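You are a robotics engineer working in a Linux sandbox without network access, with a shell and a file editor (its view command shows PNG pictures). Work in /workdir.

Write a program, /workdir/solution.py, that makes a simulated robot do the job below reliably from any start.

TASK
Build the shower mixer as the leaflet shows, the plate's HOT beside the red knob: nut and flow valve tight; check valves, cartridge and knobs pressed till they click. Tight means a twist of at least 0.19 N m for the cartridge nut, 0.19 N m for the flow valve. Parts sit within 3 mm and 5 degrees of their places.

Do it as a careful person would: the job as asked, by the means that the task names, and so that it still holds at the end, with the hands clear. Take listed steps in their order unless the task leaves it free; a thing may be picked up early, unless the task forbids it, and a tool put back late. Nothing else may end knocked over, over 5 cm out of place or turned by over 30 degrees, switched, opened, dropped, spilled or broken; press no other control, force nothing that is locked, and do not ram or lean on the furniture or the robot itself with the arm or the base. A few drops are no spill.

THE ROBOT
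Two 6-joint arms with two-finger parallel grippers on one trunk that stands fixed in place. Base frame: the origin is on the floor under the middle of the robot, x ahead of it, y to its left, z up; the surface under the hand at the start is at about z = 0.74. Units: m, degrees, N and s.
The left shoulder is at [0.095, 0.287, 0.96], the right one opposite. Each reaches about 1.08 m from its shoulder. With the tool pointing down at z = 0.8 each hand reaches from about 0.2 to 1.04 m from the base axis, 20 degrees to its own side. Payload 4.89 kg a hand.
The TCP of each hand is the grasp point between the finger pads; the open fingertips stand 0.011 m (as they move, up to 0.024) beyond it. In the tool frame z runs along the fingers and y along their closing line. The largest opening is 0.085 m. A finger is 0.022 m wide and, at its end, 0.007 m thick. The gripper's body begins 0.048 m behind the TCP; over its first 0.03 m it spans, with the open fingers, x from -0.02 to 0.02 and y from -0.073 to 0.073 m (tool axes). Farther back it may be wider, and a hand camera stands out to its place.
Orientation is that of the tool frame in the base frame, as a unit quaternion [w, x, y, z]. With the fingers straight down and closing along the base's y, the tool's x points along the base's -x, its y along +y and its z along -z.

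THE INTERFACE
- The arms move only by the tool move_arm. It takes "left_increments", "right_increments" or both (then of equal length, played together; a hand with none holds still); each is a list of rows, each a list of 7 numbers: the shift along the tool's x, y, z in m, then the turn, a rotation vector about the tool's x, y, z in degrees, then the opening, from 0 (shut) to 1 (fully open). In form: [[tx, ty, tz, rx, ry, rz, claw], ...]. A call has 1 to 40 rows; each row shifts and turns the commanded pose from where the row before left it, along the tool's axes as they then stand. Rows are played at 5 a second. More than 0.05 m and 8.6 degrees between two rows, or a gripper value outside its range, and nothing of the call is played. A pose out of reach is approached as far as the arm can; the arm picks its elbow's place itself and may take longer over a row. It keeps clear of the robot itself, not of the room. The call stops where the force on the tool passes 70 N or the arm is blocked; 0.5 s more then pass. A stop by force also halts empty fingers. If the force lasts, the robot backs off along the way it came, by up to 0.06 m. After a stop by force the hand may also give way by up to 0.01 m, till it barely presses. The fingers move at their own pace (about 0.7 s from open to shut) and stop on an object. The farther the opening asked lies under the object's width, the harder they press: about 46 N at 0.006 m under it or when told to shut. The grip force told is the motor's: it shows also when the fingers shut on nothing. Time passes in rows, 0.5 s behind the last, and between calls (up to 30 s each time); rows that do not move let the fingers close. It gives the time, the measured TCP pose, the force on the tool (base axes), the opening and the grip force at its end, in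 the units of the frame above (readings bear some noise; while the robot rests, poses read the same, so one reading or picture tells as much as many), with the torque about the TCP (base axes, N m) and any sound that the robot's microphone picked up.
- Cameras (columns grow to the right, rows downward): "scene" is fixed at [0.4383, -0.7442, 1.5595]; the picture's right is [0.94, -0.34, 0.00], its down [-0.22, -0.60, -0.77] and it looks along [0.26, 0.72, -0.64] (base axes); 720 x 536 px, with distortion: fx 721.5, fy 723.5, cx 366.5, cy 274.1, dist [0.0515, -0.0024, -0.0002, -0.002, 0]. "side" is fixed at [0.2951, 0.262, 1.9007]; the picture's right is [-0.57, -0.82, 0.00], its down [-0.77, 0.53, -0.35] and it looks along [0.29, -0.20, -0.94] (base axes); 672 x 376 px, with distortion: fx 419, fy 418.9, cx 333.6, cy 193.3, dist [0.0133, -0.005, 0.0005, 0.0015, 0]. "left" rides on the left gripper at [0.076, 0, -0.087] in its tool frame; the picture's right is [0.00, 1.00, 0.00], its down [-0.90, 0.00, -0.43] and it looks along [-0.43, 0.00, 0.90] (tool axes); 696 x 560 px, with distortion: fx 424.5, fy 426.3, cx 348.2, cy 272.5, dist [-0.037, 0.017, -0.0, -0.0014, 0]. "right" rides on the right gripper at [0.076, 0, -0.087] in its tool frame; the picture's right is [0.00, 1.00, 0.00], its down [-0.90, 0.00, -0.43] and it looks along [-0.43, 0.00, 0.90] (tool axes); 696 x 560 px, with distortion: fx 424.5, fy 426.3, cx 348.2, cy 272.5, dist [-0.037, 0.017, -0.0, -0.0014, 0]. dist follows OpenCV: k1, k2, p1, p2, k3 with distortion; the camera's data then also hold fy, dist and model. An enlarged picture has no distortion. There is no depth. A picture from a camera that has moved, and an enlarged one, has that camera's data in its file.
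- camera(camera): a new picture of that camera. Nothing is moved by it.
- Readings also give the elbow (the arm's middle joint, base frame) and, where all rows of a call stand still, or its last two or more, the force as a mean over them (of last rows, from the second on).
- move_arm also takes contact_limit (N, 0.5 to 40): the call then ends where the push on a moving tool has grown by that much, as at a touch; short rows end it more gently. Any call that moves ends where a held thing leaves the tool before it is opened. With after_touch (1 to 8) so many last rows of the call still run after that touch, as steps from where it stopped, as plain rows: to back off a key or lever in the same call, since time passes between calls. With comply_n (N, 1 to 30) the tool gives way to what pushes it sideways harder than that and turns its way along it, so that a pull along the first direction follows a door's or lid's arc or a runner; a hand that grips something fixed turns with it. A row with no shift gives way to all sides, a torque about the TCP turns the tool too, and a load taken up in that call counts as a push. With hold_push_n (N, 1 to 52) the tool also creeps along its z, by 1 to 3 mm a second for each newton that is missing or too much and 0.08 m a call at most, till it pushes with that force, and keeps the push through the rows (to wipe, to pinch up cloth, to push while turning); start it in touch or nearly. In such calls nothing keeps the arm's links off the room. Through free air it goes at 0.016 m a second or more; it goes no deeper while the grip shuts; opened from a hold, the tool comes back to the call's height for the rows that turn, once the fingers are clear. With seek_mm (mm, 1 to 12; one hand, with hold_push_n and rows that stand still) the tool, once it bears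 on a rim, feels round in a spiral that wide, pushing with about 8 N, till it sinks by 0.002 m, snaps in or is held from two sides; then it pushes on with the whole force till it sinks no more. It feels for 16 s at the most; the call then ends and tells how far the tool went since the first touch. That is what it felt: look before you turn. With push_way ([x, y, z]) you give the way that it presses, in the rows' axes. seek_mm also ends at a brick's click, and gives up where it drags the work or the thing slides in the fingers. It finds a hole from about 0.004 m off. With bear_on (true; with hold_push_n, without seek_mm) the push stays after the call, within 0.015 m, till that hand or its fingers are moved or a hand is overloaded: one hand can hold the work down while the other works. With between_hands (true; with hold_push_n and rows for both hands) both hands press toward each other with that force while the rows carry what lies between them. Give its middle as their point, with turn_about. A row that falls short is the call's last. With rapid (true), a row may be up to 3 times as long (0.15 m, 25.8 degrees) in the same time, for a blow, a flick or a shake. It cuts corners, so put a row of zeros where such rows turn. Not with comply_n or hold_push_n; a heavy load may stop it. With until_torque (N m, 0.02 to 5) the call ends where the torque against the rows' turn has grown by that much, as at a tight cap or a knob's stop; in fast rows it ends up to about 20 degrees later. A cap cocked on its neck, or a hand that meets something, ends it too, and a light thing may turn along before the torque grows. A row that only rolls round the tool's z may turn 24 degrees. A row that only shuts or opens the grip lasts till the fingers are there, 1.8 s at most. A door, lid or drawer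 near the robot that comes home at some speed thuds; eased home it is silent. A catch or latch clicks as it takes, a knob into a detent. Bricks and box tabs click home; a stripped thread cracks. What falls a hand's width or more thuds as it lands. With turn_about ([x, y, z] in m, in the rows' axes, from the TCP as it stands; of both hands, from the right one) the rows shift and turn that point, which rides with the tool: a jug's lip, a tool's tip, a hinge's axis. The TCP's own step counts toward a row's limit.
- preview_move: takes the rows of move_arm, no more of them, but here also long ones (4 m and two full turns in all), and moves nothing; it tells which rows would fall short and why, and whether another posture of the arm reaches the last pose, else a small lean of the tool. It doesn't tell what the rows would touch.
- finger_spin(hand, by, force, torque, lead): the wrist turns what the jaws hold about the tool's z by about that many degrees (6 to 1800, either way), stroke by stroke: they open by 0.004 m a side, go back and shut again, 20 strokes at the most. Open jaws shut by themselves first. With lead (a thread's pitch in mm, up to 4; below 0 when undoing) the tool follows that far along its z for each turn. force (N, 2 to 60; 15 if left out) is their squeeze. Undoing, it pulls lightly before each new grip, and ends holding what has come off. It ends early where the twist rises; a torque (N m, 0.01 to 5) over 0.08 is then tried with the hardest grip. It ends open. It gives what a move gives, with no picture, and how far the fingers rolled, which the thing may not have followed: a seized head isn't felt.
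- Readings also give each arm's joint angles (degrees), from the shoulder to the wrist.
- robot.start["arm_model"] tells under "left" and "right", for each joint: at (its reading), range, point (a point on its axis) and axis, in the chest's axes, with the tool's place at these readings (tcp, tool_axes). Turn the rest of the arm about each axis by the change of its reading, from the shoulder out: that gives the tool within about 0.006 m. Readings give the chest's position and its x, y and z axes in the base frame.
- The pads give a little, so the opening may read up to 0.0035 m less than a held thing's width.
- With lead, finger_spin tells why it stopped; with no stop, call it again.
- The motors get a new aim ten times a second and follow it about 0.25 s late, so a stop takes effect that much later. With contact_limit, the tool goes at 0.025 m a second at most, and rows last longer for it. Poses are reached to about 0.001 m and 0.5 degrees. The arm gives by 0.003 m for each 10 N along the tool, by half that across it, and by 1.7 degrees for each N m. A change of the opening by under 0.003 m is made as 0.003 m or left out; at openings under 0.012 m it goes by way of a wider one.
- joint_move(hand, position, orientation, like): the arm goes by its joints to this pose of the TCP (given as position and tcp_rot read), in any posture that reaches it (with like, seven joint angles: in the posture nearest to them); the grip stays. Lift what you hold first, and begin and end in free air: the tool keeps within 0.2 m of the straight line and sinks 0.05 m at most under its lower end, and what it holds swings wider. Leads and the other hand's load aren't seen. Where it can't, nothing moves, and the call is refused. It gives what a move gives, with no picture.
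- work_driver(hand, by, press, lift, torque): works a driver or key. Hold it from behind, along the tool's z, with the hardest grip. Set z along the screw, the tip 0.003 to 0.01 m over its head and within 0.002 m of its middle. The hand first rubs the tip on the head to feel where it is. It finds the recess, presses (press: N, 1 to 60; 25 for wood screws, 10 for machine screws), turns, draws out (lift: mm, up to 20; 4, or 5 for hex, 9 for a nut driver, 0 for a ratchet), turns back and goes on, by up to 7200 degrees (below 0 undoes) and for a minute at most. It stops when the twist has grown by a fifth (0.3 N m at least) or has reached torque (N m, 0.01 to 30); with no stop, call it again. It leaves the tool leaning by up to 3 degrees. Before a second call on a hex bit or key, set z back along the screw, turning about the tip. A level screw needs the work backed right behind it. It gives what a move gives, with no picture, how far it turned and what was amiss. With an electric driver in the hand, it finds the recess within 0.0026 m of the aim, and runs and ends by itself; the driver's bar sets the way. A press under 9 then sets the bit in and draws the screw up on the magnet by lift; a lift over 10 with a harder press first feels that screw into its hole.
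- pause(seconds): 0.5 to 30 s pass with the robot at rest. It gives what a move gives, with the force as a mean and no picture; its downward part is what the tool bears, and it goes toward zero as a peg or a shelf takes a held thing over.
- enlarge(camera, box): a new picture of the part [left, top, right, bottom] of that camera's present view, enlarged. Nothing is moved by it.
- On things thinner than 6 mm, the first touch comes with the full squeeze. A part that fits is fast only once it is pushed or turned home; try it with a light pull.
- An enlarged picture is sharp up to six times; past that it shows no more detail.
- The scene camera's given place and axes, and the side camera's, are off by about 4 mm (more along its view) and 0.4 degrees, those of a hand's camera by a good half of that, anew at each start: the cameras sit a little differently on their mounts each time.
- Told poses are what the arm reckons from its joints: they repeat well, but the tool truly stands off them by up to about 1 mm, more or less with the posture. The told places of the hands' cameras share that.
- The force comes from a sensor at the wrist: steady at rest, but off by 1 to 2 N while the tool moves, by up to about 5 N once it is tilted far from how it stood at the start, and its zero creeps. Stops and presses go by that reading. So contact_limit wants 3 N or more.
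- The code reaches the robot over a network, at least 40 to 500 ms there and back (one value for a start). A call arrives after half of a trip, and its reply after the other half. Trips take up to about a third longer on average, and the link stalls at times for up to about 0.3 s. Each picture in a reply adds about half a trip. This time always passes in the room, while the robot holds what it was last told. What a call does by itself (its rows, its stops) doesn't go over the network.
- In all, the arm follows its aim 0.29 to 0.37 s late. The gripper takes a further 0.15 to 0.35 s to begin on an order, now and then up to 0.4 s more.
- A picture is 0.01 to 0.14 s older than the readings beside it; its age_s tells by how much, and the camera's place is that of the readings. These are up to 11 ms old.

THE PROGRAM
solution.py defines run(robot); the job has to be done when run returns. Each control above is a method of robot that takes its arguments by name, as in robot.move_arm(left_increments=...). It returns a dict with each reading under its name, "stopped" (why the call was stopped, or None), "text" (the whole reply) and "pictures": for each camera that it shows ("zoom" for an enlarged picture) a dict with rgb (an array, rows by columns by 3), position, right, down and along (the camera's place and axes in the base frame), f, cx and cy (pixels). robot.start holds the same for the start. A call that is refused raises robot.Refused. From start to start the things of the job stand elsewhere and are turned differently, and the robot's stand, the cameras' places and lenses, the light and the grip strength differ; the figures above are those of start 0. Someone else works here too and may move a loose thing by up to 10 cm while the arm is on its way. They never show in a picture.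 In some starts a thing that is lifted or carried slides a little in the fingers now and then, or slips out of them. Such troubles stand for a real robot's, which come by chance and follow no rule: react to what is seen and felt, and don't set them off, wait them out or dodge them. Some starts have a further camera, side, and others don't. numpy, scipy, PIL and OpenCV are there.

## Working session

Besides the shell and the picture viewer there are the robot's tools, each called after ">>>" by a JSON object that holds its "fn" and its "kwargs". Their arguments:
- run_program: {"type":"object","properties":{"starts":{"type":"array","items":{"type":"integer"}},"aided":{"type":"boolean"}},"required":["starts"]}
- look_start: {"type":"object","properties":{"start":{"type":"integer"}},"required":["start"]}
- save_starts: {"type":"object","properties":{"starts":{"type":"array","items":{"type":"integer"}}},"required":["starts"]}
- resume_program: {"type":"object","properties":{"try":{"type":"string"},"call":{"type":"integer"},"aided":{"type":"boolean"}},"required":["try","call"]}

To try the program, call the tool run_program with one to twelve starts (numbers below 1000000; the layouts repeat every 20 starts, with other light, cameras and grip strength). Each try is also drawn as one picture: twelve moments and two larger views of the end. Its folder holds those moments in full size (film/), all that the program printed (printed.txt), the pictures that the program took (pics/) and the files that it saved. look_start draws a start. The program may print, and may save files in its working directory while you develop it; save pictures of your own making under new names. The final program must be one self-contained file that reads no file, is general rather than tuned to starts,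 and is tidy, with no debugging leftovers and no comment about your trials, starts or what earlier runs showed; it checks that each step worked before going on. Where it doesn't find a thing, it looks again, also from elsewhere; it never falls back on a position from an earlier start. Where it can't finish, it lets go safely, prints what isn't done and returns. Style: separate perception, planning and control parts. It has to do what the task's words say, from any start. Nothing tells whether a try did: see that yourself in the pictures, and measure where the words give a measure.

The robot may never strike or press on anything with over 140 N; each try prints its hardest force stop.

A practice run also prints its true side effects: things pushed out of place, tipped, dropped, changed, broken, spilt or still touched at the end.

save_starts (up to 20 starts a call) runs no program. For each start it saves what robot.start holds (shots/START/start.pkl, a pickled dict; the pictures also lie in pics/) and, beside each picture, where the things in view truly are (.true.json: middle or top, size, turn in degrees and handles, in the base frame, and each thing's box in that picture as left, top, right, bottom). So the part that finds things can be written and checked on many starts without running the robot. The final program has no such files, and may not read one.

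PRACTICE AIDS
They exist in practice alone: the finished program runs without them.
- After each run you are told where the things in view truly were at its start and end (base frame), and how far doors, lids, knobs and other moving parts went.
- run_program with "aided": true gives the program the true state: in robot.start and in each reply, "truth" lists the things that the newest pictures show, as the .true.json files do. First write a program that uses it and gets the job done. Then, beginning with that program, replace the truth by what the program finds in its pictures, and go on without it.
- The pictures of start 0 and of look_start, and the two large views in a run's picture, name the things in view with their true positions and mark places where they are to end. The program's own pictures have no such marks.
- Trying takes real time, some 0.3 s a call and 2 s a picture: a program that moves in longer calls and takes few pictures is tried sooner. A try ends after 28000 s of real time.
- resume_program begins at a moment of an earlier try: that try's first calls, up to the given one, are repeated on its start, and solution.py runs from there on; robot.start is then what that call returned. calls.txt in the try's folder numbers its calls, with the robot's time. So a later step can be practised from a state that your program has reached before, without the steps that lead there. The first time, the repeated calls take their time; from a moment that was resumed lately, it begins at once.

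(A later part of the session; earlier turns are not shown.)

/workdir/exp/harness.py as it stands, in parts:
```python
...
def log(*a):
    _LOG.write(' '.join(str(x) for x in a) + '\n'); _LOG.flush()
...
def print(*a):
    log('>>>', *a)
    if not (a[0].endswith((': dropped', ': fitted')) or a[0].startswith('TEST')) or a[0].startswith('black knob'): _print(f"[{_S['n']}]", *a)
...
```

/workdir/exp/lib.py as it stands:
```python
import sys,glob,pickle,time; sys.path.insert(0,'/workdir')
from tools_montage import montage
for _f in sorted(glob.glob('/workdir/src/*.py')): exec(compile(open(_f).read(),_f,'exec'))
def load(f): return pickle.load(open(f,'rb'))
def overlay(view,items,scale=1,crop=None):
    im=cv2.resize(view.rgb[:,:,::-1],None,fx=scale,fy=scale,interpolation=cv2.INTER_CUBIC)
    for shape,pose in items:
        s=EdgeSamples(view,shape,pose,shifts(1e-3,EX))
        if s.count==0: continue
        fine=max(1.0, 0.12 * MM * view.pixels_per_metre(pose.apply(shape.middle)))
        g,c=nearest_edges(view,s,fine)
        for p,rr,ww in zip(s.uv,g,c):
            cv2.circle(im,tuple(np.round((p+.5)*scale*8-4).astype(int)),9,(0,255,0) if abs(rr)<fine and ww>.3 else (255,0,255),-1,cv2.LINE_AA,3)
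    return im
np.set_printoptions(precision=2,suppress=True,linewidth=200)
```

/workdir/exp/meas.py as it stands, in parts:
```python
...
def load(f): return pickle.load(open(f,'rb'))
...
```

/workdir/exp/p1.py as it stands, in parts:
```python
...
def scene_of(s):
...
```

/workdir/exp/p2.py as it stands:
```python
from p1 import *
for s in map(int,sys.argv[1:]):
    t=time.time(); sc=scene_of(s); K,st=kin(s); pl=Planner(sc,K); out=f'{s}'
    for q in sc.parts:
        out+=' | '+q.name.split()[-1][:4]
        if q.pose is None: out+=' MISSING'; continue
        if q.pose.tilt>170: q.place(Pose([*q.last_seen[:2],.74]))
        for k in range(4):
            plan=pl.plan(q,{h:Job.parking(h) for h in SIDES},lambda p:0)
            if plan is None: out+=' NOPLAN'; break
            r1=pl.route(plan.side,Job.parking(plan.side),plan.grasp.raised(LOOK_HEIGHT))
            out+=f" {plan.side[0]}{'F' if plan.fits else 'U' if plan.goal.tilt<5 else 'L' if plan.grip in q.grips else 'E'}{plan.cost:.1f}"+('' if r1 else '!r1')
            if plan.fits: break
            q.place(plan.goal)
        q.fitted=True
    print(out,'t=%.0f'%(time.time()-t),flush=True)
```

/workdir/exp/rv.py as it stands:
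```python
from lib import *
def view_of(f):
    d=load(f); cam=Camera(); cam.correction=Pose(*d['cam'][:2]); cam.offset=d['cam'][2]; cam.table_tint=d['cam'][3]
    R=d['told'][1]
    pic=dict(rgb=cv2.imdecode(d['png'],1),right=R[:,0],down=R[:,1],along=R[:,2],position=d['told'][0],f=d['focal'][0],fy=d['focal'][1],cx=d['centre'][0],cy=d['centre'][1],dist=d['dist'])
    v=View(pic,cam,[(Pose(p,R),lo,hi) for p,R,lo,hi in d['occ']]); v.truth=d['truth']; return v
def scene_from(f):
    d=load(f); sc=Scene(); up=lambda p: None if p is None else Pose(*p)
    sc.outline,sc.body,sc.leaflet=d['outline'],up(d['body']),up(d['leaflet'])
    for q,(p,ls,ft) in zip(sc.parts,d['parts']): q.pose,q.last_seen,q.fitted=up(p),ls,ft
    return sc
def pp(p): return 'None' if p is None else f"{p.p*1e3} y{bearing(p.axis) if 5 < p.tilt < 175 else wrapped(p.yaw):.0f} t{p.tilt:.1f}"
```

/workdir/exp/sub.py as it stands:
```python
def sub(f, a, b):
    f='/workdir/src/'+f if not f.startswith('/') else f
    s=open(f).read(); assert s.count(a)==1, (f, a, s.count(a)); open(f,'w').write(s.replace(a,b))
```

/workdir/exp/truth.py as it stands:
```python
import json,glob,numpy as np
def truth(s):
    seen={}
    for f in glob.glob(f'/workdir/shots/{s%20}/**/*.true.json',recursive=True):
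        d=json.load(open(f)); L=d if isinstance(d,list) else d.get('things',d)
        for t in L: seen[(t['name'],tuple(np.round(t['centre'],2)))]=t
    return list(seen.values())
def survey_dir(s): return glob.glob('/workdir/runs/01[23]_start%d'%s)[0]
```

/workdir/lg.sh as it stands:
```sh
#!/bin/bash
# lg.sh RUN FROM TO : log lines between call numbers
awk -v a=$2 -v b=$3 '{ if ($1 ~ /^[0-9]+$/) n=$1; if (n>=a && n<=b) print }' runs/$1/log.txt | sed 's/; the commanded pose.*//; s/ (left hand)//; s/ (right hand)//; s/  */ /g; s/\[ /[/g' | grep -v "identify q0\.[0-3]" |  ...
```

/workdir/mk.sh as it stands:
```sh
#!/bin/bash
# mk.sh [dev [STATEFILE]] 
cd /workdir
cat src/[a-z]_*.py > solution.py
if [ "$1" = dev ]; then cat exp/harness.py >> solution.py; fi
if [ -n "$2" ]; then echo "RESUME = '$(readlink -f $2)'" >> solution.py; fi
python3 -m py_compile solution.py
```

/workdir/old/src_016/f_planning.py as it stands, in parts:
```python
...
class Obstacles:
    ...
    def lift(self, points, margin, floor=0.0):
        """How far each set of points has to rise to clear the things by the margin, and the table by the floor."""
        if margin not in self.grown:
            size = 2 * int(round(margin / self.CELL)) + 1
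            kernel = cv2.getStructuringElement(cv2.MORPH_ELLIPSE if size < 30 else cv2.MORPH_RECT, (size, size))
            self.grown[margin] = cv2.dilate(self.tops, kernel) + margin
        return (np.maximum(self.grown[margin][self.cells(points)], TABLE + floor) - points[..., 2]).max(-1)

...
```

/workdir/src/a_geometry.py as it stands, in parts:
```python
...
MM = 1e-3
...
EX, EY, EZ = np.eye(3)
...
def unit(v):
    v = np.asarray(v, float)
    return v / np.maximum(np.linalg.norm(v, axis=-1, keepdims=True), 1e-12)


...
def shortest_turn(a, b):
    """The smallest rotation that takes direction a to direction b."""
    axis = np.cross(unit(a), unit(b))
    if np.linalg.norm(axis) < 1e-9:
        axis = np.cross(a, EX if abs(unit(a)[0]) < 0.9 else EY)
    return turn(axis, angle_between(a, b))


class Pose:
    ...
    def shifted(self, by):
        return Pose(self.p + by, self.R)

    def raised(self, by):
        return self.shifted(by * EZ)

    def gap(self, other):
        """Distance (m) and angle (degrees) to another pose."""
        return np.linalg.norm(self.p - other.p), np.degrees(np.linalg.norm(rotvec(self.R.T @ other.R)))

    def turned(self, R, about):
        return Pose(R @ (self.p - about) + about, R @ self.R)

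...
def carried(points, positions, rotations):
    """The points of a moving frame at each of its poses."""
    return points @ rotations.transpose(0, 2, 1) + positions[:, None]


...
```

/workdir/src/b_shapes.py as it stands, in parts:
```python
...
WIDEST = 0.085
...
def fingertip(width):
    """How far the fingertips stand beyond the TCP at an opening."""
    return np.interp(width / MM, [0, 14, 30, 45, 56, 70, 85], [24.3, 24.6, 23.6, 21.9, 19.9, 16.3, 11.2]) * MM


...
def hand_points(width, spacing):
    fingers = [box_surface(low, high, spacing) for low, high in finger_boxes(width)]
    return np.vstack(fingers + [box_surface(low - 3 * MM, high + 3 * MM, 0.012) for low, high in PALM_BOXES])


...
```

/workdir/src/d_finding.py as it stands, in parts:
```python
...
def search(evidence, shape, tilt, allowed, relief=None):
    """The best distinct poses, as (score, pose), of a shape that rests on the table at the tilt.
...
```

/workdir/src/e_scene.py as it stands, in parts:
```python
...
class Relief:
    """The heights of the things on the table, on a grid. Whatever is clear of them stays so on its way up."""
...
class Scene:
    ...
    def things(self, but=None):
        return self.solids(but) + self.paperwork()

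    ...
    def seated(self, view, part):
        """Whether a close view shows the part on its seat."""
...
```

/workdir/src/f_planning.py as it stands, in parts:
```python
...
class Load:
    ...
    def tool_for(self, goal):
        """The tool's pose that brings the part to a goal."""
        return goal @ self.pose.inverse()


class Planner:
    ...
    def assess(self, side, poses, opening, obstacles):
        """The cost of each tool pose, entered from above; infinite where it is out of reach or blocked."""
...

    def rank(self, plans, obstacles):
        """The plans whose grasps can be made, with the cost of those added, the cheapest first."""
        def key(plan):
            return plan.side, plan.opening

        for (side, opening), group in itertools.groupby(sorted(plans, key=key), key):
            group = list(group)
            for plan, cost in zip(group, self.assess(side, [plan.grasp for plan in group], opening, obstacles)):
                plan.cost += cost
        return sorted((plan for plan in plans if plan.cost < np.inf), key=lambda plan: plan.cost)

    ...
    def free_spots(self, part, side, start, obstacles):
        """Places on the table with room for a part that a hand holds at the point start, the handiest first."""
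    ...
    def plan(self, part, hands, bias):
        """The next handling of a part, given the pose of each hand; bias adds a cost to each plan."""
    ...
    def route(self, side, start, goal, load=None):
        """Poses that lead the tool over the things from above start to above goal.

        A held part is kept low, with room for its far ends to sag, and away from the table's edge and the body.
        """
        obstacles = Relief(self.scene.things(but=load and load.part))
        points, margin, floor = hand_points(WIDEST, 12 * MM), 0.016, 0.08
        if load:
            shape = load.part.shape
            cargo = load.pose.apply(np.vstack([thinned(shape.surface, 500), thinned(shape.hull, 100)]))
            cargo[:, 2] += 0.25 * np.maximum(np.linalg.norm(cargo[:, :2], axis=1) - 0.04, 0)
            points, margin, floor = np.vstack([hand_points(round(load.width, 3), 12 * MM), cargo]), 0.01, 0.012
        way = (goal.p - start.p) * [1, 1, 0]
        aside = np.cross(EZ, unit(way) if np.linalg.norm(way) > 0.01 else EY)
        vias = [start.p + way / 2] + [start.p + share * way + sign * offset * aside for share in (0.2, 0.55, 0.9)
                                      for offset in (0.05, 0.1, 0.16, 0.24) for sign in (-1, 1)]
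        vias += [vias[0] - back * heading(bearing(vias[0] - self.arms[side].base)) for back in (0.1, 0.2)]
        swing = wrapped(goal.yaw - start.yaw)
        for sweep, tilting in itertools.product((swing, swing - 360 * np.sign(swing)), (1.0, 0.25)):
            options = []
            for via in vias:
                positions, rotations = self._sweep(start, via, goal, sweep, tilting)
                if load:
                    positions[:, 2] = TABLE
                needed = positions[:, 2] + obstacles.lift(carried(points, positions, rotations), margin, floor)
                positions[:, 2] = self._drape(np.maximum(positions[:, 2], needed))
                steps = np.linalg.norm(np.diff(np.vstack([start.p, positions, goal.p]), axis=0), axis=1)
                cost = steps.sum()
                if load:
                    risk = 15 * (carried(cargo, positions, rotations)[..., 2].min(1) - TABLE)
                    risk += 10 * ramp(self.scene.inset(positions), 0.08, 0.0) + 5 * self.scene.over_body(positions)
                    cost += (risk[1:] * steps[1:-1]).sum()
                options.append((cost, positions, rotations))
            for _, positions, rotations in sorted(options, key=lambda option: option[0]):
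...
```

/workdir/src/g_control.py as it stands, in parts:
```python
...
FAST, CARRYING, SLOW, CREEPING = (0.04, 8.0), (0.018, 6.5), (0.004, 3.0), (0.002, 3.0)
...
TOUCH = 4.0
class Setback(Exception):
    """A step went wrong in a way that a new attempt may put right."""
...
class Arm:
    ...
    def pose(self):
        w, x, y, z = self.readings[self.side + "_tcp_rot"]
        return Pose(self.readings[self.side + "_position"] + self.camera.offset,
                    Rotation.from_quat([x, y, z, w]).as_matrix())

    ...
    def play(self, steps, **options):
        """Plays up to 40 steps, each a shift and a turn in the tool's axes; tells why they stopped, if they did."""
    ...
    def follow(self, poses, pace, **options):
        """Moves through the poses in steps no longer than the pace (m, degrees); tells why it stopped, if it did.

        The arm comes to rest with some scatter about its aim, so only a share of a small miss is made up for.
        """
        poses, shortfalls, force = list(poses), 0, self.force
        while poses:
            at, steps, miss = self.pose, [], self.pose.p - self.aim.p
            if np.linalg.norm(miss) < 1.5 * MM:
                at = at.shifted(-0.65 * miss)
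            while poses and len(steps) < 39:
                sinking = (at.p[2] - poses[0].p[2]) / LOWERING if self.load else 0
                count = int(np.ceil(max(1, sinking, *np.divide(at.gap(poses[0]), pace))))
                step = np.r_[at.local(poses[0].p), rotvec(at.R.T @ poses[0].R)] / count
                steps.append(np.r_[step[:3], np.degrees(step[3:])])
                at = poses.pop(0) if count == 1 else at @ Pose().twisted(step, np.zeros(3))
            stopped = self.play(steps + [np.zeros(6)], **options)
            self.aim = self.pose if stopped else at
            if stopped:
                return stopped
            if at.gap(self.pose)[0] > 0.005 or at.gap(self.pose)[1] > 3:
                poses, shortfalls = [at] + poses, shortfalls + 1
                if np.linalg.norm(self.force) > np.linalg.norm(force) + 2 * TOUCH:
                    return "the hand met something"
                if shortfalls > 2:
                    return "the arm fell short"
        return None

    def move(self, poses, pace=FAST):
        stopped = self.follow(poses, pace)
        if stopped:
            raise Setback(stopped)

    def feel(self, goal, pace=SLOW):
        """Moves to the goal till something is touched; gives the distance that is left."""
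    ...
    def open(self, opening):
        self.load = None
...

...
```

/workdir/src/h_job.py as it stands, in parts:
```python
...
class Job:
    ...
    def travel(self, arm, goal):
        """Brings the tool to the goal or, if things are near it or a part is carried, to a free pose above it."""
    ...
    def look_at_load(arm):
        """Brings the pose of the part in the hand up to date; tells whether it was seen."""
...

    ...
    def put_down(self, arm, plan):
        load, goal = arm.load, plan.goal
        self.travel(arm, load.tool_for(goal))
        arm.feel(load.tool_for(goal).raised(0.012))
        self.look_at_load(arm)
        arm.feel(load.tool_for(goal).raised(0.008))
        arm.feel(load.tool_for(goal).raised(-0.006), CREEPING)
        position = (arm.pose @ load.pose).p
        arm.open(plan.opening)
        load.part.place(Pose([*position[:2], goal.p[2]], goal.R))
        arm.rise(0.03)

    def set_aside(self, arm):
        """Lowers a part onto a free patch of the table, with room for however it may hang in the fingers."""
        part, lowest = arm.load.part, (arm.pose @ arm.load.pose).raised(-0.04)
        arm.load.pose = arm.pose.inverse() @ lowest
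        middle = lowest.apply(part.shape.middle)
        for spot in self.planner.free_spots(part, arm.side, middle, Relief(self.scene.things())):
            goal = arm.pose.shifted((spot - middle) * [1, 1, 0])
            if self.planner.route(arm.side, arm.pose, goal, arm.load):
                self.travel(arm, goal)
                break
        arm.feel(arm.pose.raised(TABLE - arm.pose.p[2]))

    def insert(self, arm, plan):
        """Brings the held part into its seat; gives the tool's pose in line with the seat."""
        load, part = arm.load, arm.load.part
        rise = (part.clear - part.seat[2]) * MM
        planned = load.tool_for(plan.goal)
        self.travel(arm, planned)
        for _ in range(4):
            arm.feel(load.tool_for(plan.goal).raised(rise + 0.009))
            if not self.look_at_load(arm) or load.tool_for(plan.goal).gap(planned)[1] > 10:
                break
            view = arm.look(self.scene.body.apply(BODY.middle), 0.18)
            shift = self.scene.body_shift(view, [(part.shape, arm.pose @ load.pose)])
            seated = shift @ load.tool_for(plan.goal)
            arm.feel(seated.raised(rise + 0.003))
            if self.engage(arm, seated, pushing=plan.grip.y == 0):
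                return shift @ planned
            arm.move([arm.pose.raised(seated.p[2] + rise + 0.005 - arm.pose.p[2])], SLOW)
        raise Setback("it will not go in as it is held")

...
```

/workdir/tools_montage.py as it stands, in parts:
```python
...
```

```bash
cd /workdir/exp && python3 - <<'E'
from sub import sub
sub('f_planning.py', '''        A held part is kept low, with room for its far ends to sag, and away from the table's edge and the body.
''', '''        A held part is kept low, with room to slide and sag in the fingers, and away from the table's edge and the body.
''')
sub('f_planning.py', '''        points, margin, floor = hand_points(WIDEST, 12 * MM), 0.016, 0.08
''', '''        points, margin, floor, slide = hand_points(WIDEST, 12 * MM), 0.016, 0.08, 0.0
''')
sub('f_planning.py', '''            cargo[:, 2] += 0.25''', '''            slide = np.clip(fingertip(load.width) - cargo[:, 2].min(), 0.012, 0.022)
            cargo[:, 2] += 0.25''')
sub('f_planning.py', "cargo]), 0.01, 0.012\n", "cargo]), 0.01, 0.0\n")
sub('f_planning.py', '''                needed = positions[:, 2] + obstacles.lift(carried(points, positions, rotations), margin, floor)
''', '''                needed = positions[:, 2] + slide + obstacles.lift(carried(points, positions, rotations), margin, floor)
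''')
sub('f_planning.py', '''    def rank(self, plans, obstacles):''', '''    def admits(self, side, pose, opening):
        return self.assess(side, [pose], opening, Relief(self.scene.things()))[0] < np.inf

    def rank(self, plans, obstacles):''')
sub('g_control.py', '''                if np.linalg.norm(self.force) > np.linalg.norm(force) + 2 * TOUCH:
''', '''                if np.linalg.norm(self.force) > np.linalg.norm(force) + 2 * TOUCH:
                    self.play([np.r_[3 * MM * unit(self.force - force) @ self.pose.R, 0, 0, 0]] * 5)
''')
sub('g_control.py', '''        The arm comes to rest with some scatter about its aim, so only a share of a small miss is made up for.
''', '''        The arm comes to rest with some scatter about its aim, so only a share of a small miss is made up for.
        Where something holds the hand back, it gives way.
''')
sub('h_job.py', '''        arm.feel(load.tool_for(goal).raised(0.012))
        self.look_at_load(arm)
        arm.feel(load.tool_for(goal).raised(0.008))
        arm.feel(load.tool_for(goal).raised(-0.006), CREEPING)
''', '''        self.look_at_load(arm)
        above = load.tool_for(goal).raised(0.008)
        if not self.planner.admits(arm.side, above, plan.opening):
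            raise Setback("it cannot be put down as it is held")
        arm.feel(above)
        arm.feel(above.raised(-0.014), CREEPING)
''')
sub('h_job.py', '''        """Lowers a part onto a free patch of the table, with room for however it may hang in the fingers."""
''', '''        """Lowers a part onto a free patch of the table, upright if that is easy, with room for however it may hang."""
''')
sub('h_job.py', '''        for spot in self.planner.free_spots(part, arm.side, middle, Relief(self.scene.things())):
            goal = arm.pose.shifted((spot - middle) * [1, 1, 0])
''', '''        righted = arm.pose.turned(shortest_turn(lowest.axis, EZ), middle)
        for spot in self.planner.free_spots(part, arm.side, middle, Relief(self.scene.things())):
            goal = (righted if righted.tilt > 145 else arm.pose).shifted((spot - middle) * [1, 1, 0])
''')
sub('h_job.py', '''        self.travel(arm, planned)
        for _ in range(4):
            arm.feel(load.tool_for(plan.goal).raised(rise + 0.009))
            if not self.look_at_load(arm) or load.tool_for(plan.goal).gap(planned)[1] > 10:
                break
''', '''
        def check_hold():
            if not self.look_at_load(arm) or load.tool_for(plan.goal).gap(planned)[1] > 10:
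                raise Setback("it hangs askew in the fingers")

        self.travel(arm, planned)
        check_hold()
        for _ in range(4):
            arm.feel(load.tool_for(plan.goal).raised(rise + 0.009))
            check_hold()
''')
sub('h_job.py', "arm.move([arm.pose.raised(seated.p[2] + rise + 0.005 - arm.pose.p[2])], SLOW)", "arm.move([arm.pose.raised(max(seated.p[2] + rise - arm.pose.p[2], 0.0) + 0.005)], SLOW)")
sub('h_job.py', 'raise Setback("it will not go in as it is held")', 'raise Setback("it will not go in")')
E
cd .. && awk 'length>120' src/*.py; ./mk.sh dev; cd exp; ./par.sh p2.py | cut -c1-200 | tail -30
```

```text
0 | valv lU8.6 lF2.4 | valv rL10.9 lU8.5 lF2.4 | cart lU7.2 lF0.3 | nut lF0.3 | valv lU7.1 lF0.3 | slee lF0.3 | slee lF0.0 | plat rF0.4 | knob lF0.0 | knob lF0.2 t=20
1 | valv rU10.2 rF2.4 | valv rU8.9 rF2.4 | cart rL10.7 rU7.2 rF0.4 | nut rF0.4 | valv rL10.0 rU7.6 rF0.3 | slee rF0.4 | slee rF0.0 | plat rF1.1 | knob lU7.2 rF0.1 | knob rF0.0 t=23
2 | valv lU8.3 lF2.4 | valv lL10.0 rU8.7 lF2.5 | cart rU9.0 lF0.3 | nut lF0.2 | valv rL10.9 rU6.8 rF0.4 | slee lF0.3 | slee rF0.1 | plat rF1.3 | knob lF0.0 | knob rF0.1 t=22
3 | valv lU8.3 lF2.4 | valv rL10.0 lU8.7 lF2.4 | cart lU9.9 lF0.3 | nut rF0.1 | valv rU8.6 rF0.3 | slee lF0.3 | slee lF0.0 | plat rF1.2 | knob lF0.0 | knob rF0.0 t=21
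4 | valv rU8.3 rF2.5 | valv rU8.3 rF2.6 | cart lU7.3 lF0.4 | nut lF0.3 | valv rF0.4 | slee lF1.4 | slee lF0.4 | plat rF0.4 | knob lF0.6 | knob rF0.1 t=18
5 | valv rU8.4 rF2.4 | valv lL10.1 lU8.7 lF2.4 | cart rL11.1 rU7.2 lF0.3 | nut lF0.3 | valv lU7.9 lF0.3 | slee lF0.3 | slee lF0.0 | plat rF1.1 | knob lF0.0 | knob rF0.0 t=23
6 | valv rL10.0 rU8.5 lF2.4 | valv lL10.4 lU8.4 lF2.4 | cart lU7.2 lF0.3 | nut lF0.1 | valv lL12.2 lU6.8 lF0.3 | slee lF0.3 | slee lF0.0 | plat rU7.5 lF1.2 | knob lF0.0 | knob lF0.2 t=23
7 | valv lU8.6 lF2.4 | valv rU8.3 lF2.5 | cart rL12.0 rU7.2 lF0.3 | nut lF0.3 | valv lU7.4 lF0.4 | slee lF0.3 | slee lF0.7 | plat rU8.4 lF1.1 | knob lF0.0 | knob rF0.7 t=21
8 | valv rL10.0 lU8.4 rF2.4 | valv rL10.2 rU8.8 rF2.4 | cart lU7.2 lF0.3 | nut rF0.0 | valv rU8.3 rF0.3 | slee lF0.3 | slee NOPLAN | plat rF0.3 | knob lF0.1 | knob rF0.0 t=19
9 | valv lU8.3 lF2.4 | valv rU8.4 lF2.4 | cart lL10.3 rU7.2 lF0.3 | nut lF0.3 | valv rU7.1 rF0.3 | slee lF0.3 | slee rF0.0 | plat rF0.4 | knob lF0.0 | knob rF0.0 t=21
10 | valv rU8.7 lF2.4 | valv lU8.5 lF2.4 | cart lU7.3 lF0.3 | nut lF0.2 | valv rL10.3 rU6.8 rF0.3 | slee lF0.3 | slee lF0.0 | plat rF2.1 | knob lF0.0 | knob rF0.0 t=20
11 | valv rU9.1 lF2.4 | valv rU8.3 lF2.4 | cart lL11.9 lU7.2 lF0.3 | nut lF0.2 | valv rU8.6 rF0.3 | slee lF0.3 | slee lF0.0 | plat rF1.1 | knob lF0.0 | knob rF0.0 t=20
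12 | valv lU9.1 lF2.4 | valv lU8.4 lF2.6 | cart lU7.2 lF0.3 | nut lF0.3 | valv rU7.6 lF0.5 | slee lF0.3 | slee lF0.3 | plat rF0.9 | knob lF0.3 | knob rF0.7 t=21
13 | valv rU8.9 rF2.4 | valv lU8.3 rF2.5 | cart lU9.1 rF0.5 | nut lF0.4 | valv rU6.9 rF0.3 | slee rF0.5 | slee lU6.0 rF0.0 | plat rF0.4 | knob lF0.7 | knob rF0.0 t=29
14 | valv rL10.5 lU8.5 lF2.4 | valv lL10.0 rU8.9 lF2.6 | cart rL11.4 lU7.2 lF0.4 | nut lF0.4 | valv lF0.5 | slee lF0.4 | slee lF0.2 | plat rF0.7 | knob lF0.3 | knob rF0.4 t=21
15 | valv rU9.3 rF2.4 | valv lL10.0 lU8.4 lF2.4 | cart rU7.2 rF0.3 | nut rF0.1 | valv rU6.8 lF0.3 | slee lF0.3 | slee lF0.0 | plat rF0.3 | knob lF0.0 | knob rF0.0 t=20
16 | valv lL10.1 lU8.3 lF2.4 | valv lL10.0 lU8.4 lF2.4 | cart lU7.5 lF0.3 | nut lF0.4 | valv lF1.0 | slee lF0.3 | slee lF0.0 | plat rU8.8 lF0.3 | knob lF0.0 | knob lF0.1 t=19
17 | valv rL10.1 rU8.6 rF2.4 | valv lU8.6 rF2.4 | cart rU7.2 rF0.3 | nut rF0.5 | valv rL10.0 rU9.7 rF0.3 | slee rF0.3 | slee lU6.0 rF0.0 | plat rF1.3 | knob lU7.8 rF0.1 | knob rF0.0 t=24
18 | valv rU9.0 lF2.4 | valv rU8.4 rF2.4 | cart rL10.0 rU7.2 lF0.3 | nut rF0.3 | valv rU6.8 rF0.3 | slee lF0.3 | slee rF0.0 | plat rF0.4 | knob lF0.0 | knob rF0.0 t=21
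19 | valv rL10.0 rU8.4 lF2.4 | valv lL10.1 lU9.2 lF2.4 | cart lU7.4 lF0.3 | nut lF0.0 | valv rF0.4 | slee lF0.3 | slee lF0.0 | plat rF0.9 | knob lF0.0 | knob rF0.2 t=20
```

```bash
cd /workdir/exp && cat p2.py; mkdir -p /tmp/oldsrc && sed 's#/workdir/src/\*.py#/workdir/old/src_020/*.py#' lib.py > /tmp/oldsrc/lib.py && cp p2.py rv.py p1.py /tmp/oldsrc/ && cd /workdir/exp && PYTHONPATH=/workdir/exp python3 /tmp/oldsrc/p2.py 8; grep "plan.*sleeve" ../runs/033_start68/log.txt | cut -c1-200
```

```text
from p1 import *
for s in map(int,sys.argv[1:]):
    t=time.time(); sc=scene_of(s); K,st=kin(s); pl=Planner(sc,K); out=f'{s}'
    for q in sc.parts:
        out+=' | '+q.name.split()[-1][:4]
        if q.pose is None: out+=' MISSING'; continue
        if q.pose.tilt>170: q.place(Pose([*q.last_seen[:2],.74]))
        for k in range(4):
            plan=pl.plan(q,{h:Job.parking(h) for h in SIDES},lambda p:0)
            if plan is None: out+=' NOPLAN'; break
            r1=pl.route(plan.side,Job.parking(plan.side),plan.grasp.raised(LOOK_HEIGHT))
            out+=f" {plan.side[0]}{'F' if plan.fits else 'U' if plan.goal.tilt<5 else 'L' if plan.grip in q.grips else 'E'}{plan.cost:.1f}"+('' if r1 else '!r1')
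            if plan.fits: break
            q.place(plan.goal)
        q.fitted=True
    print(out,'t=%.0f'%(time.time()-t),flush=True)
   plan cartridge's sleeve at [843.2 308.1 740. ] y18 t0.0: left cost0.3 fits=True grip51.3 grasp [843.2 308.1 798.8] y18 t0 goal [696.   22.1 780. ] y-3 t0.0 cpu1.5
   plan cartridge's sleeve at [843.2 308.3 740. ] y18 t0.0: left cost0.3 fits=True grip51.3 grasp [843.2 308.3 798.8] y18 t0 goal [696.   22.1 780. ] y-3 t0.0 cpu1.5
   plan flow valve's sleeve at [524.6 253.2 740. ] y-5 t0.0: left cost0.0 fits=True grip51.3 grasp [524.6 253.2 798.8] y-5 t0 goal [690.2 -73.8 780. ] y-33 t0.0 cpu1.9
   plan flow valve's sleeve at [524.7 253.6 740. ] y-5 t0.0: left cost0.0 fits=True grip51.3 grasp [524.7 253.6 798.8] y-5 t0 goal [690.2 -73.8 780. ] y-33 t0.0 cpu2.1Traceback (most recent call last):
  File "/tmp/oldsrc/p2.py", line 1, in <module>
    from p1 import *
  File "/tmp/oldsrc/p1.py", line 1, in <module>
    from lib import *
  File "/tmp/oldsrc/lib.py", line 2, in <module>
    from tools_montage import montage
  File "/workdir/tools_montage.py", line 1, in <module>
    import sys, cv2, numpy as np
ModuleNotFoundError: No module named 'cv2'
```

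```bash
cd /workdir/exp && cat p1.py | head -20; cat > p18.py <<'E'
from p1 import *
sc=scene_of(8)
for q in sc.parts: print(q.name,q.pose.p*1e3,q.pose.tilt)
print(sc.leaflet.p,sc.body.p)
E
python3 p18.py
```

```text
from lib import *
from truth import *
import os
def old_views(s):
    V=[]; cams=[Camera(),Camera()]
    for k in range(6):
        pic=load(survey_dir(s)+f'/sv{k}.pkl'); T=Pose(*pic['tool'])
        V.append(View(pic,cams[k>1],[(T,lo,hi) for lo,hi in np.vstack([finger_boxes(pic['width']),PALM_BOXES[:1]])]))
    learn_table_tint(cams[0],V[:2]); learn_table_tint(cams[1],V[2:]); return V
def kin(s):
    st=load(f'/workdir/shots/{s}/start.pkl'); chest=Pose(st['chest position'],np.array(st['chest axes']).T)
    return {h:Kinematics(st['arm_model'][h],chest) for h in('left','right')},st
def scene_of(s):
    f=f'/workdir/tmp/scene{s}.pkl'; sc=Scene()
    if not os.path.exists(f):
        E=[Evidence(v) for v in old_views(s)]; sc.find_fixtures(E); sc.find_parts(E)
        pickle.dump((sc.outline,[(p.p,p.R) if p else None for p in [sc.body,sc.leaflet]+[q.pose for q in sc.parts]]),open(f,'wb'))
    sc.outline,P=load(f); P=[Pose(*p) if p else None for p in P]; sc.body,sc.leaflet=P[:2]
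    if abs(wrapped(sc.body.yaw))>90: sc.body=sc.body@Pose(R=turn(EZ,180))
    for q,p in zip(sc.parts,P[2:]):
blue check valve [528.47 -26.02 746.7 ] 89.99999999999999
red check valve [587.3  -59.14 746.7 ] 89.99999999999999
cartridge [448.75 186.18 753.  ] 89.99999999999999
cartridge nut [574.83 111.82 740.  ] 0.0
flow valve [ 651.4  -134.9   752.87] 80.0
cartridge's sleeve [842.07 310.5  740.  ] 0.0
flow valve's sleeve [1108.51  189.12  768.  ] 89.99999999999999
cover plate [ 630.25 -449.28  740.  ] 0.0
red knob [833.84 150.27 740.  ] 0.0
black knob [ 536.92 -167.44  740.  ] 0.0
[ 0.89 -0.05  0.74] [ 0.69 -0.03  0.74]
```

```bash
cd /workdir && ./mk.sh dev && cp -r src old/src_024
```

```text
(no output)
```

>>> {"fn": "run_program", "kwargs": {"starts": [67,64,58,87,70,71,72,73]}}

```text
start 67: the program ran to its end; ended at 1354 s after 450 calls; force stops 0; side effects: none; picture: runs/034_start67/film.png
truly, at the start (base frame, m): trim sleeve middle [0.909, 0.189, 0.769], turned 162.0 degrees; trim sleeve middle [0.655, 0.432, 0.769], turned -28.0 degrees; cover plate middle [0.975, -0.229, 0.747], turned 97.0 degrees; red check valve middle [0.663, 0.216, 0.747], turned 48.0 degrees; blue check valve middle [0.637, 0.07, 0.747], turned -33.0 degrees; thermostat cartridge middle [0.89, 0.039, 0.753], turned -125.0 degrees; cartridge nut middle [0.543, 0.19, 0.751], turned 135.0 degrees; flow valve middle [0.839, -0.077, 0.759], turned -121.0 degrees; temperature knob middle [0.825, 0.365, 0.757], turned 152.0 degrees; flow knob middle [0.827, -0.22, 0.757], turned -79.0 degrees
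truly, at the end (base frame, m): trim sleeve middle [0.796, 0.137, 0.809], turned -176.0 degrees; trim sleeve middle [0.799, 0.041, 0.809], turned -67.0 degrees; cover plate middle [0.798, 0.089, 0.821], turned -88.0 degrees; red check valve middle [0.814, 0.09, 0.792], turned 62.0 degrees; blue check valve middle [0.78, 0.089, 0.792], turned 85.0 degrees; thermostat cartridge middle [0.796, 0.137, 0.816], turned 13.0 degrees; cartridge nut middle [0.795, 0.137, 0.807], turned 75.0 degrees; flow valve middle [0.799, 0.041, 0.819], turned -86.0 degrees; temperature knob middle [0.796, 0.137, 0.853], turned 165.0 degrees; flow knob middle [0.799, 0.041, 0.853], turned -45.0 degrees
[188] cartridge nut: it slipped out of the fingers
[206] cartridge nut: the fingers closed to 0 mm instead of 45 mm
[320] flow valve's sleeve: it slid in the fingers
[365] cover plate: it slid in the fingers
[447] black knob: fitted

start 64: the program ran to its end; ended at 1147 s after 376 calls; force stops 0; side effects: none; picture: runs/034_start64/film.png
truly, at the start (base frame, m): trim sleeve middle [0.956, 0.345, 0.769], turned 150.0 degrees; trim sleeve middle [0.649, 0.213, 0.769], turned 178.0 degrees; cover plate middle [0.897, -0.375, 0.747], turned -160.0 degrees; red check valve middle [0.631, 0.059, 0.747], turned 53.0 degrees; blue check valve middle [0.574, -0.149, 0.747], turned 16.0 degrees; thermostat cartridge middle [0.628, -0.081, 0.753], turned 109.0 degrees; cartridge nut middle [0.643, 0.312, 0.751], turned -43.0 degrees; flow valve middle [0.839, -0.177, 0.773], turned -94.0 degrees; temperature knob middle [0.923, 0.258, 0.757], turned 2.0 degrees; flow knob middle [0.718, -0.246, 0.757], turned -147.0 degrees
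truly, at the end (base frame, m): trim sleeve middle [0.777, -0.05, 0.809], turned 108.0 degrees; trim sleeve middle [0.779, 0.045, 0.809], turned -169.0 degrees; cover plate middle [0.778, -0.002, 0.821], turned -91.0 degrees; red check valve middle [0.795, -0.003, 0.792], turned -45.0 degrees; blue check valve middle [0.761, -0.002, 0.792], turned 47.0 degrees; thermostat cartridge middle [0.779, 0.046, 0.816], turned -121.0 degrees; cartridge nut middle [0.779, 0.046, 0.807], turned -64.0 degrees; flow valve middle [0.777, -0.05, 0.819], turned -89.0 degrees; temperature knob middle [0.779, 0.046, 0.853], turned 23.0 degrees; flow knob middle [0.777, -0.05, 0.853], turned -159.0 degrees
[104] red check valve: it slipped out of the fingers
[265] flow valve's sleeve: it slipped out of the fingers
[373] black knob: fitted

start 58: the program ran to its end; ended at 1219 s after 379 calls; force stops 0; side effects: none; picture: runs/034_start58/film.png
truly, at the start (base frame, m): trim sleeve middle [0.679, 0.256, 0.769], turned 95.0 degrees; trim sleeve middle [0.524, 0.091, 0.769], turned 107.0 degrees; cover plate middle [0.891, -0.314, 0.747], turned -23.0 degrees; red check valve middle [0.464, -0.098, 0.747], turned 155.0 degrees; blue check valve middle [0.528, -0.034, 0.747], turned 97.0 degrees; thermostat cartridge middle [0.616, 0.165, 0.753], turned -133.0 degrees; cartridge nut middle [0.511, 0.194, 0.751], turned -154.0 degrees; flow valve middle [0.688, -0.286, 0.759], turned 33.0 degrees; temperature knob middle [0.704, 0.136, 0.757], turned -3.0 degrees; flow knob middle [0.459, -0.212, 0.757], turned 16.0 degrees; leaflet middle [0.855, 0.046, 0.873], turned -96.0 degrees
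truly, at the end (base frame, m): trim sleeve middle [0.654, 0.003, 0.809], turned 81.0 degrees; trim sleeve middle [0.649, -0.092, 0.809], turned 104.0 degrees; cover plate middle [0.652, -0.044, 0.821], turned -92.0 degrees; red check valve middle [0.668, -0.045, 0.792], turned 180.0 degrees; blue check valve middle [0.634, -0.044, 0.792], turned 161.0 degrees; thermostat cartridge middle [0.653, 0.003, 0.816], turned 54.0 degrees; cartridge nut middle [0.653, 0.003, 0.807], turned -89.0 degrees; flow valve middle [0.649, -0.093, 0.819], turned 90.0 degrees; temperature knob middle [0.654, 0.004, 0.853], turned -3.0 degrees; flow knob middle [0.649, -0.093, 0.853], turned 7.0 degrees
[296] cover plate: it slid in the fingers
[376] black knob: fitted

start 87: the program ran to its end; ended at 1307 s after 396 calls; force stops 0; side effects: none; picture: runs/034_start87/film.png
truly, at the start (base frame, m): trim sleeve middle [0.909, 0.189, 0.769], turned 162.0 degrees; trim sleeve middle [0.655, 0.432, 0.769], turned -28.0 degrees; cover plate middle [0.975, -0.229, 0.747], turned 97.0 degrees; red check valve middle [0.663, 0.216, 0.747], turned 48.0 degrees; blue check valve middle [0.637, 0.07, 0.747], turned -33.0 degrees; thermostat cartridge middle [0.89, 0.039, 0.753], turned -125.0 degrees; cartridge nut middle [0.543, 0.19, 0.751], turned 135.0 degrees; flow valve middle [0.839, -0.077, 0.759], turned -121.0 degrees; temperature knob middle [0.825, 0.365, 0.757], turned 152.0 degrees; flow knob middle [0.827, -0.22, 0.757], turned -79.0 degrees
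truly, at the end (base frame, m): trim sleeve middle [0.796, 0.137, 0.809], turned -174.0 degrees; trim sleeve middle [0.799, 0.041, 0.809], turned -32.0 degrees; cover plate middle [0.798, 0.09, 0.821], turned -88.0 degrees; red check valve middle [0.814, 0.09, 0.792], turned 59.0 degrees; blue check valve middle [0.78, 0.089, 0.792], turned -88.0 degrees; thermostat cartridge middle [0.796, 0.137, 0.816], turned 13.0 degrees; cartridge nut middle [0.795, 0.137, 0.807], turned 82.0 degrees; flow valve middle [0.799, 0.041, 0.819], turned -86.0 degrees; temperature knob middle [0.796, 0.137, 0.853], turned 148.0 degrees; flow knob middle [0.799, 0.041, 0.853], turned -56.0 degrees
[393] black knob: fitted

start 70: the program ran to its end; ended at 1163 s after 390 calls; force stops 0; side effects: none; picture: runs/034_start70/film.png
truly, at the start (base frame, m): trim sleeve middle [0.724, 0.203, 0.769], turned 26.0 degrees; trim sleeve middle [0.832, 0.38, 0.769], turned 54.0 degrees; cover plate middle [0.952, -0.238, 0.747], turned 115.0 degrees; red check valve middle [0.591, 0.098, 0.747], turned -71.0 degrees; blue check valve middle [0.62, -0.161, 0.747], turned 146.0 degrees; thermostat cartridge middle [0.856, 0.079, 0.753], turned 117.0 degrees; cartridge nut middle [0.683, 0.316, 0.751], turned 69.0 degrees; flow valve middle [0.775, -0.143, 0.759], turned 70.0 degrees; temperature knob middle [0.769, 0.284, 0.757], turned -103.0 degrees; flow knob middle [0.758, -0.216, 0.757], turned -99.0 degrees
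truly, at the end (base frame, m): trim sleeve middle [0.723, -0.011, 0.809], turned -1.0 degrees; trim sleeve middle [0.724, 0.085, 0.809], turned 65.0 degrees; cover plate middle [0.723, 0.037, 0.821], turned -91.0 degrees; red check valve middle [0.74, 0.037, 0.792], turned 80.0 degrees; blue check valve middle [0.706, 0.038, 0.792], turned 176.0 degrees; thermostat cartridge middle [0.724, 0.085, 0.816], turned -31.0 degrees; cartridge nut middle [0.723, 0.085, 0.807], turned -10.0 degrees; flow valve middle [0.722, -0.011, 0.819], turned 91.0 degrees; temperature knob middle [0.724, 0.085, 0.853], turned -88.0 degrees; flow knob middle [0.722, -0.011, 0.853], turned -85.0 degrees
[90] red check valve: the fingers closed to 0 mm instead of 13 mm
[387] black knob: fitted

start 71: the program ran to its end; ended at 1139 s after 375 calls; force stops 0; side effects: none; picture: runs/034_start71/film.png
truly, at the start (base frame, m): trim sleeve middle [0.718, 0.251, 0.769], turned 41.0 degrees; trim sleeve middle [0.655, 0.395, 0.769], turned 20.0 degrees; cover plate middle [0.824, -0.321, 0.747], turned 92.0 degrees; red check valve middle [0.513, 0.033, 0.747], turned 8.0 degrees; blue check valve middle [0.711, -0.229, 0.747], turned 83.0 degrees; thermostat cartridge middle [0.593, 0.098, 0.753], turned -58.0 degrees; cartridge nut middle [0.574, 0.333, 0.751], turned -169.0 degrees; flow valve middle [0.628, -0.093, 0.759], turned 65.0 degrees; temperature knob middle [0.783, 0.158, 0.757], turned -78.0 degrees; flow knob middle [0.67, -0.31, 0.757], turned 4.0 degrees
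truly, at the end (base frame, m): trim sleeve middle [0.677, 0.085, 0.809], turned 52.0 degrees; trim sleeve middle [0.675, -0.011, 0.809], turned -16.0 degrees; cover plate middle [0.676, 0.038, 0.821], turned -91.0 degrees; red check valve middle [0.693, 0.036, 0.792], turned 4.0 degrees; blue check valve middle [0.659, 0.036, 0.792], turned 94.0 degrees; thermostat cartridge middle [0.677, 0.084, 0.816], turned -18.0 degrees; cartridge nut middle [0.677, 0.084, 0.807], turned 141.0 degrees; flow valve middle [0.675, -0.012, 0.819], turned 92.0 degrees; temperature knob middle [0.677, 0.084, 0.853], turned -74.0 degrees; flow knob middle [0.675, -0.012, 0.853], turned 35.0 degrees
[372] black knob: fitted

start 72: the program ran to its end; ended at 1191 s after 394 calls; force stops 0; side effects: none; picture: runs/034_start72/film.png
truly, at the start (base frame, m): trim sleeve middle [0.669, 0.081, 0.769], turned -128.0 degrees; trim sleeve middle [0.693, 0.182, 0.769], turned 2.0 degrees; cover plate middle [0.866, -0.235, 0.747], turned -111.0 degrees; red check valve middle [0.556, 0.22, 0.747], turned -117.0 degrees; blue check valve middle [0.594, -0.079, 0.747], turned 83.0 degrees; thermostat cartridge middle [0.576, 0.083, 0.753], turned 174.0 degrees; cartridge nut middle [0.784, 0.33, 0.751], turned -81.0 degrees; flow valve middle [0.798, -0.069, 0.759], turned -23.0 degrees; temperature knob middle [0.895, 0.239, 0.757], turned -165.0 degrees; flow knob middle [0.719, -0.17, 0.757], turned -84.0 degrees
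truly, at the end (base frame, m): trim sleeve middle [0.809, 0.13, 0.809], turned -98.0 degrees; trim sleeve middle [0.811, 0.034, 0.809], turned 20.0 degrees; cover plate middle [0.81, 0.082, 0.821], turned -89.0 degrees; red check valve middle [0.827, 0.082, 0.792], turned -165.0 degrees; blue check valve middle [0.793, 0.082, 0.792], turned 32.0 degrees; thermostat cartridge middle [0.809, 0.13, 0.816], turned 32.0 degrees; cartridge nut middle [0.809, 0.13, 0.807], turned 10.0 degrees; flow valve middle [0.811, 0.034, 0.819], turned 94.0 degrees; temperature knob middle [0.81, 0.13, 0.853], turned -171.0 degrees; flow knob middle [0.811, 0.034, 0.853], turned -33.0 degrees
[92] red check valve: it slipped out of the fingers
[233] flow valve: it slid in the fingers
[391] black knob: fitted

start 73: the program ran to its end; ended at 1182 s after 385 calls; force stops 0; side effects: none; picture: runs/034_start73/film.png
truly, at the start (base frame, m): trim sleeve middle [0.777, 0.284, 0.769], turned -62.0 degrees; trim sleeve middle [0.534, 0.135, 0.769], turned -130.0 degrees; cover plate middle [0.672, -0.435, 0.747], turned -43.0 degrees; red check valve middle [0.703, 0.113, 0.747], turned -56.0 degrees; blue check valve middle [0.593, -0.047, 0.747], turned 176.0 degrees; thermostat cartridge middle [0.694, -0.101, 0.753], turned 104.0 degrees; cartridge nut middle [0.819, 0.176, 0.751], turned 89.0 degrees; flow valve middle [0.761, -0.272, 0.759], turned 44.0 degrees; temperature knob middle [0.901, 0.267, 0.757], turned 34.0 degrees; flow knob middle [0.653, -0.241, 0.757], turned -138.0 degrees; leaflet middle [0.99, -0.117, 0.873], turned -87.0 degrees
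truly, at the end (base frame, m): trim sleeve middle [0.795, -0.02, 0.809], turned -60.0 degrees; trim sleeve middle [0.778, -0.115, 0.809], turned -167.0 degrees; cover plate middle [0.787, -0.067, 0.821], turned -100.0 degrees; red check valve middle [0.803, -0.07, 0.792], turned 37.0 degrees; blue check valve middle [0.769, -0.064, 0.792], turned 173.0 degrees; thermostat cartridge middle [0.795, -0.02, 0.816], turned 71.0 degrees; cartridge nut middle [0.794, -0.02, 0.807], turned 162.0 degrees; flow valve middle [0.778, -0.115, 0.819], turned 142.0 degrees; temperature knob middle [0.795, -0.02, 0.853], turned 46.0 degrees; flow knob middle [0.778, -0.115, 0.853], turned -131.0 degrees
[182] cartridge nut: it slid in the fingers
[382] black knob: fitted
```

```bash
cd /workdir && python3 - <<'E'
import re,glob,numpy as np
for f in sorted(glob.glob('runs/034*/log.txt')):
    t=open(f).read()
    print(f[5:16],'snaps',len(re.findall(r'heard:[^\n]*(snap|click)',t)),'twist stops',len(re.findall(r'spin[^\n]*twist',t)),'other sounds',[s for s in re.findall(r'heard: ([^\']*)',t) if 'snap' not in s])
    for l in t.splitlines():
        m=re.search(r'^\d+ \d+s . (travel|rise|insert|take)\S* .* F\[([^\]]*)\]',l)
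        if m and np.linalg.norm([float(x) for x in m.group(2).split()])>6.5: print('    ',' '.join(l.split())[:150])
E
./lg.sh 034_start73 181 190 170 | cut -c1-170; echo; ./lg.sh 034_start67 319 328 170 | cut -c1-170; echo; ./lg.sh 034_start67 364 372 170 | cut -c1-170;  echo; ./lg.sh 034_start72 232 241 170 | cut -c1-170
```

```text
034_start58 snaps 5 twist stops 2 other sounds []
034_start64 snaps 5 twist stops 2 other sounds []
034_start67 snaps 5 twist stops 2 other sounds []
034_start70 snaps 5 twist stops 2 other sounds []
034_start71 snaps 5 twist stops 2 other sounds []
034_start72 snaps 5 twist stops 2 other sounds []
034_start73 snaps 5 twist stops 2 other sounds []
034_start87 snaps 5 twist stops 2 other sounds []
181 491s l wait<grasp<take incr=2 p[819.3 175.6 767.3] y-24 t0 F[0. -0.5 -1.1] w44.9 
182 493s l travel<insert<handle incr=22 p[810.3 108.7 793.1] y1 t0 F[0.2 -0.1 -0.5] w18.4 @ 6: the held thing left the tool
>>> cartridge nut: it slid in the fingers
183 494s l wait<back_off<fit incr=4 p[810.4 108.6 793.1] y1 t0 F[0.1 0. -1. ] w0.0 
184 496s l rise<back_off<fit incr=5 p[810.6 108.3 853.2] y1 t0 F[-0.1 -0.3 -1.4] w0.0 
185 497s l travel<tour<examine incr=2 p[810.2 108.4 863.1] y1 t0 F[0.6 0. -0.6] w0.0 
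186 500s l travel<tour<examine incr=9 p[719.7 144.9 924.9] y-22 t15 F[-0.2 0. -1.7] w85.2 
188 504s l travel<tour<examine incr=16 p[827.3 134.6 949. ] y57 t26 F[1.2 -0.4 -0.1] w85.2 
190 511s l travel<tour<examine incr=29 p[803.4 78. 949.7] y-103 t26 F[-1.2 0. -0.4] w85.2 

319 991s l wait<grasp<take incr=2 p[655. 431.1 799.3] y3 t0 F[-0.1 1.7 -0.2] w50.8 
320 998s l travel<insert<handle incr=40 p[689.6 52.4 844.6] y-21 t0 F[0.6 1.9 -1. ] w16.7 @ 30: the held thing left the tool
>>> flow valve's sleeve: it slid in the fingers
321 999s l wait<back_off<fit incr=4 p[689.5 52.4 844.7] y-21 t0 F[0.8 2. -0.9] w0.0 
322 1001s l rise<back_off<fit incr=5 p[689.2 52.4 905.2] y-21 t0 F[0.1 2.4 -0.2] w0.0 
323 1002s l travel<tour<examine incr=2 p[689. 52.6 919.2] y-21 t0 F[-0.2 1.7 -0.6] w0.0 
324 1005s l travel<tour<examine incr=5 p[659.2 70. 949.6] y-30 t6 F[0. 1.4 -0.3] w85.3 
326 1010s l travel<tour<examine incr=16 p[601. -52.3 898.3] y50 t30 F[0.2 1.8 0.2] w85.3 
328 1016s l travel<tour<examine incr=29 p[736.6 180.8 893.3] y-110 t30 F[0. 1.6 -0.6] w85.3 

364 1118s r wait<grasp<take incr=2 p[983.5 -277.4 766.5] y7 t20 F[1.2 -0.7 1.2] w58.9 
365 1120s r travel<put_down<handle incr=35 p[926.3 -267.2 838.3] y6 t21 F[0.7 -1.3 0.4] w39.7 @ 8: the held thing left the tool
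>>> cover plate: it slid in the fingers
366 1122s r wait<back_off<fit incr=4 p[926.3 -267.2 838.2] y6 t21 F[1.9 -0.1 0.7] w0.0 
367 1123s r rise<back_off<fit incr=5 p[926.1 -267.2 898. ] y6 t21 F[0.7 -0.5 0.6] w0.0 
368 1125s r travel<tour<examine incr=2 p[926.1 -267.1 901.9] y6 t21 F[1.2 -0.4 0.5] w0.0 
369 1128s r travel<tour<examine incr=9 p[831. -284.5 925.5] y10 t15 F[1.5 -0.3 0.2] w85.3 
371 1133s r travel<tour<examine incr=16 p[926.3 -404.4 896.2] y90 t30 F[-0.8 -1.5 1. ] w85.3 

232 692s r wait<grasp<take incr=2 p[592. -68.6 788.3] y11 t0 F[0.5 -0.4 1.2] w34.8 
233 694s r travel<insert<handle incr=26 p[631.4 0.8 813. ] y18 t0 F[-0.9 -0.5 2.2] w9.7 @ 8: the held thing left the tool
>>> flow valve: it slid in the fingers
234 696s r wait<back_off<fit incr=4 p[631.6 0.8 813. ] y18 t0 F[0.6 -0.2 0.8] w9.7 
235 698s r travel<set_aside<back_off incr=9 p[590.4 -69.8 839.8] y18 t0 F[0. 0.5 -0.6] w9.7 
236 701s r feel<set_aside<back_off incr=26 limi=4.0 p[590.8 -69.6 812.9] y18 t0 F[-0.2 -0.4 1.1] w9.7 @ 9: touch
237 702s r feel<set_aside<back_off incr=20 limi=4.0 p[590.8 -69.5 812.9] y18 t0 F[0.1 -0.2 1.3] w9.7 @ 2: touch
238 703s r wait<open<back_off incr=1 p[590.8 -69.6 812.9] y18 t0 F[-0.1 0.1 1. ] w19.6 
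239 705s r rise<back_off<fit incr=5 p[590.3 -69.1 872.5] y18 t0 F[-0.1 -0.2 0.4] w19.6 
240 706s r travel<tour<examine incr=2 p[589.7 -69.2 908. ] y18 t0 F[-0.1 0.3 0.2] w19.6 
241 709s r travel<tour<examine incr=5 p[560.8 -88.8 948.7] y34 t5 F[0.7 -0.4 0.9] w85.1 
```

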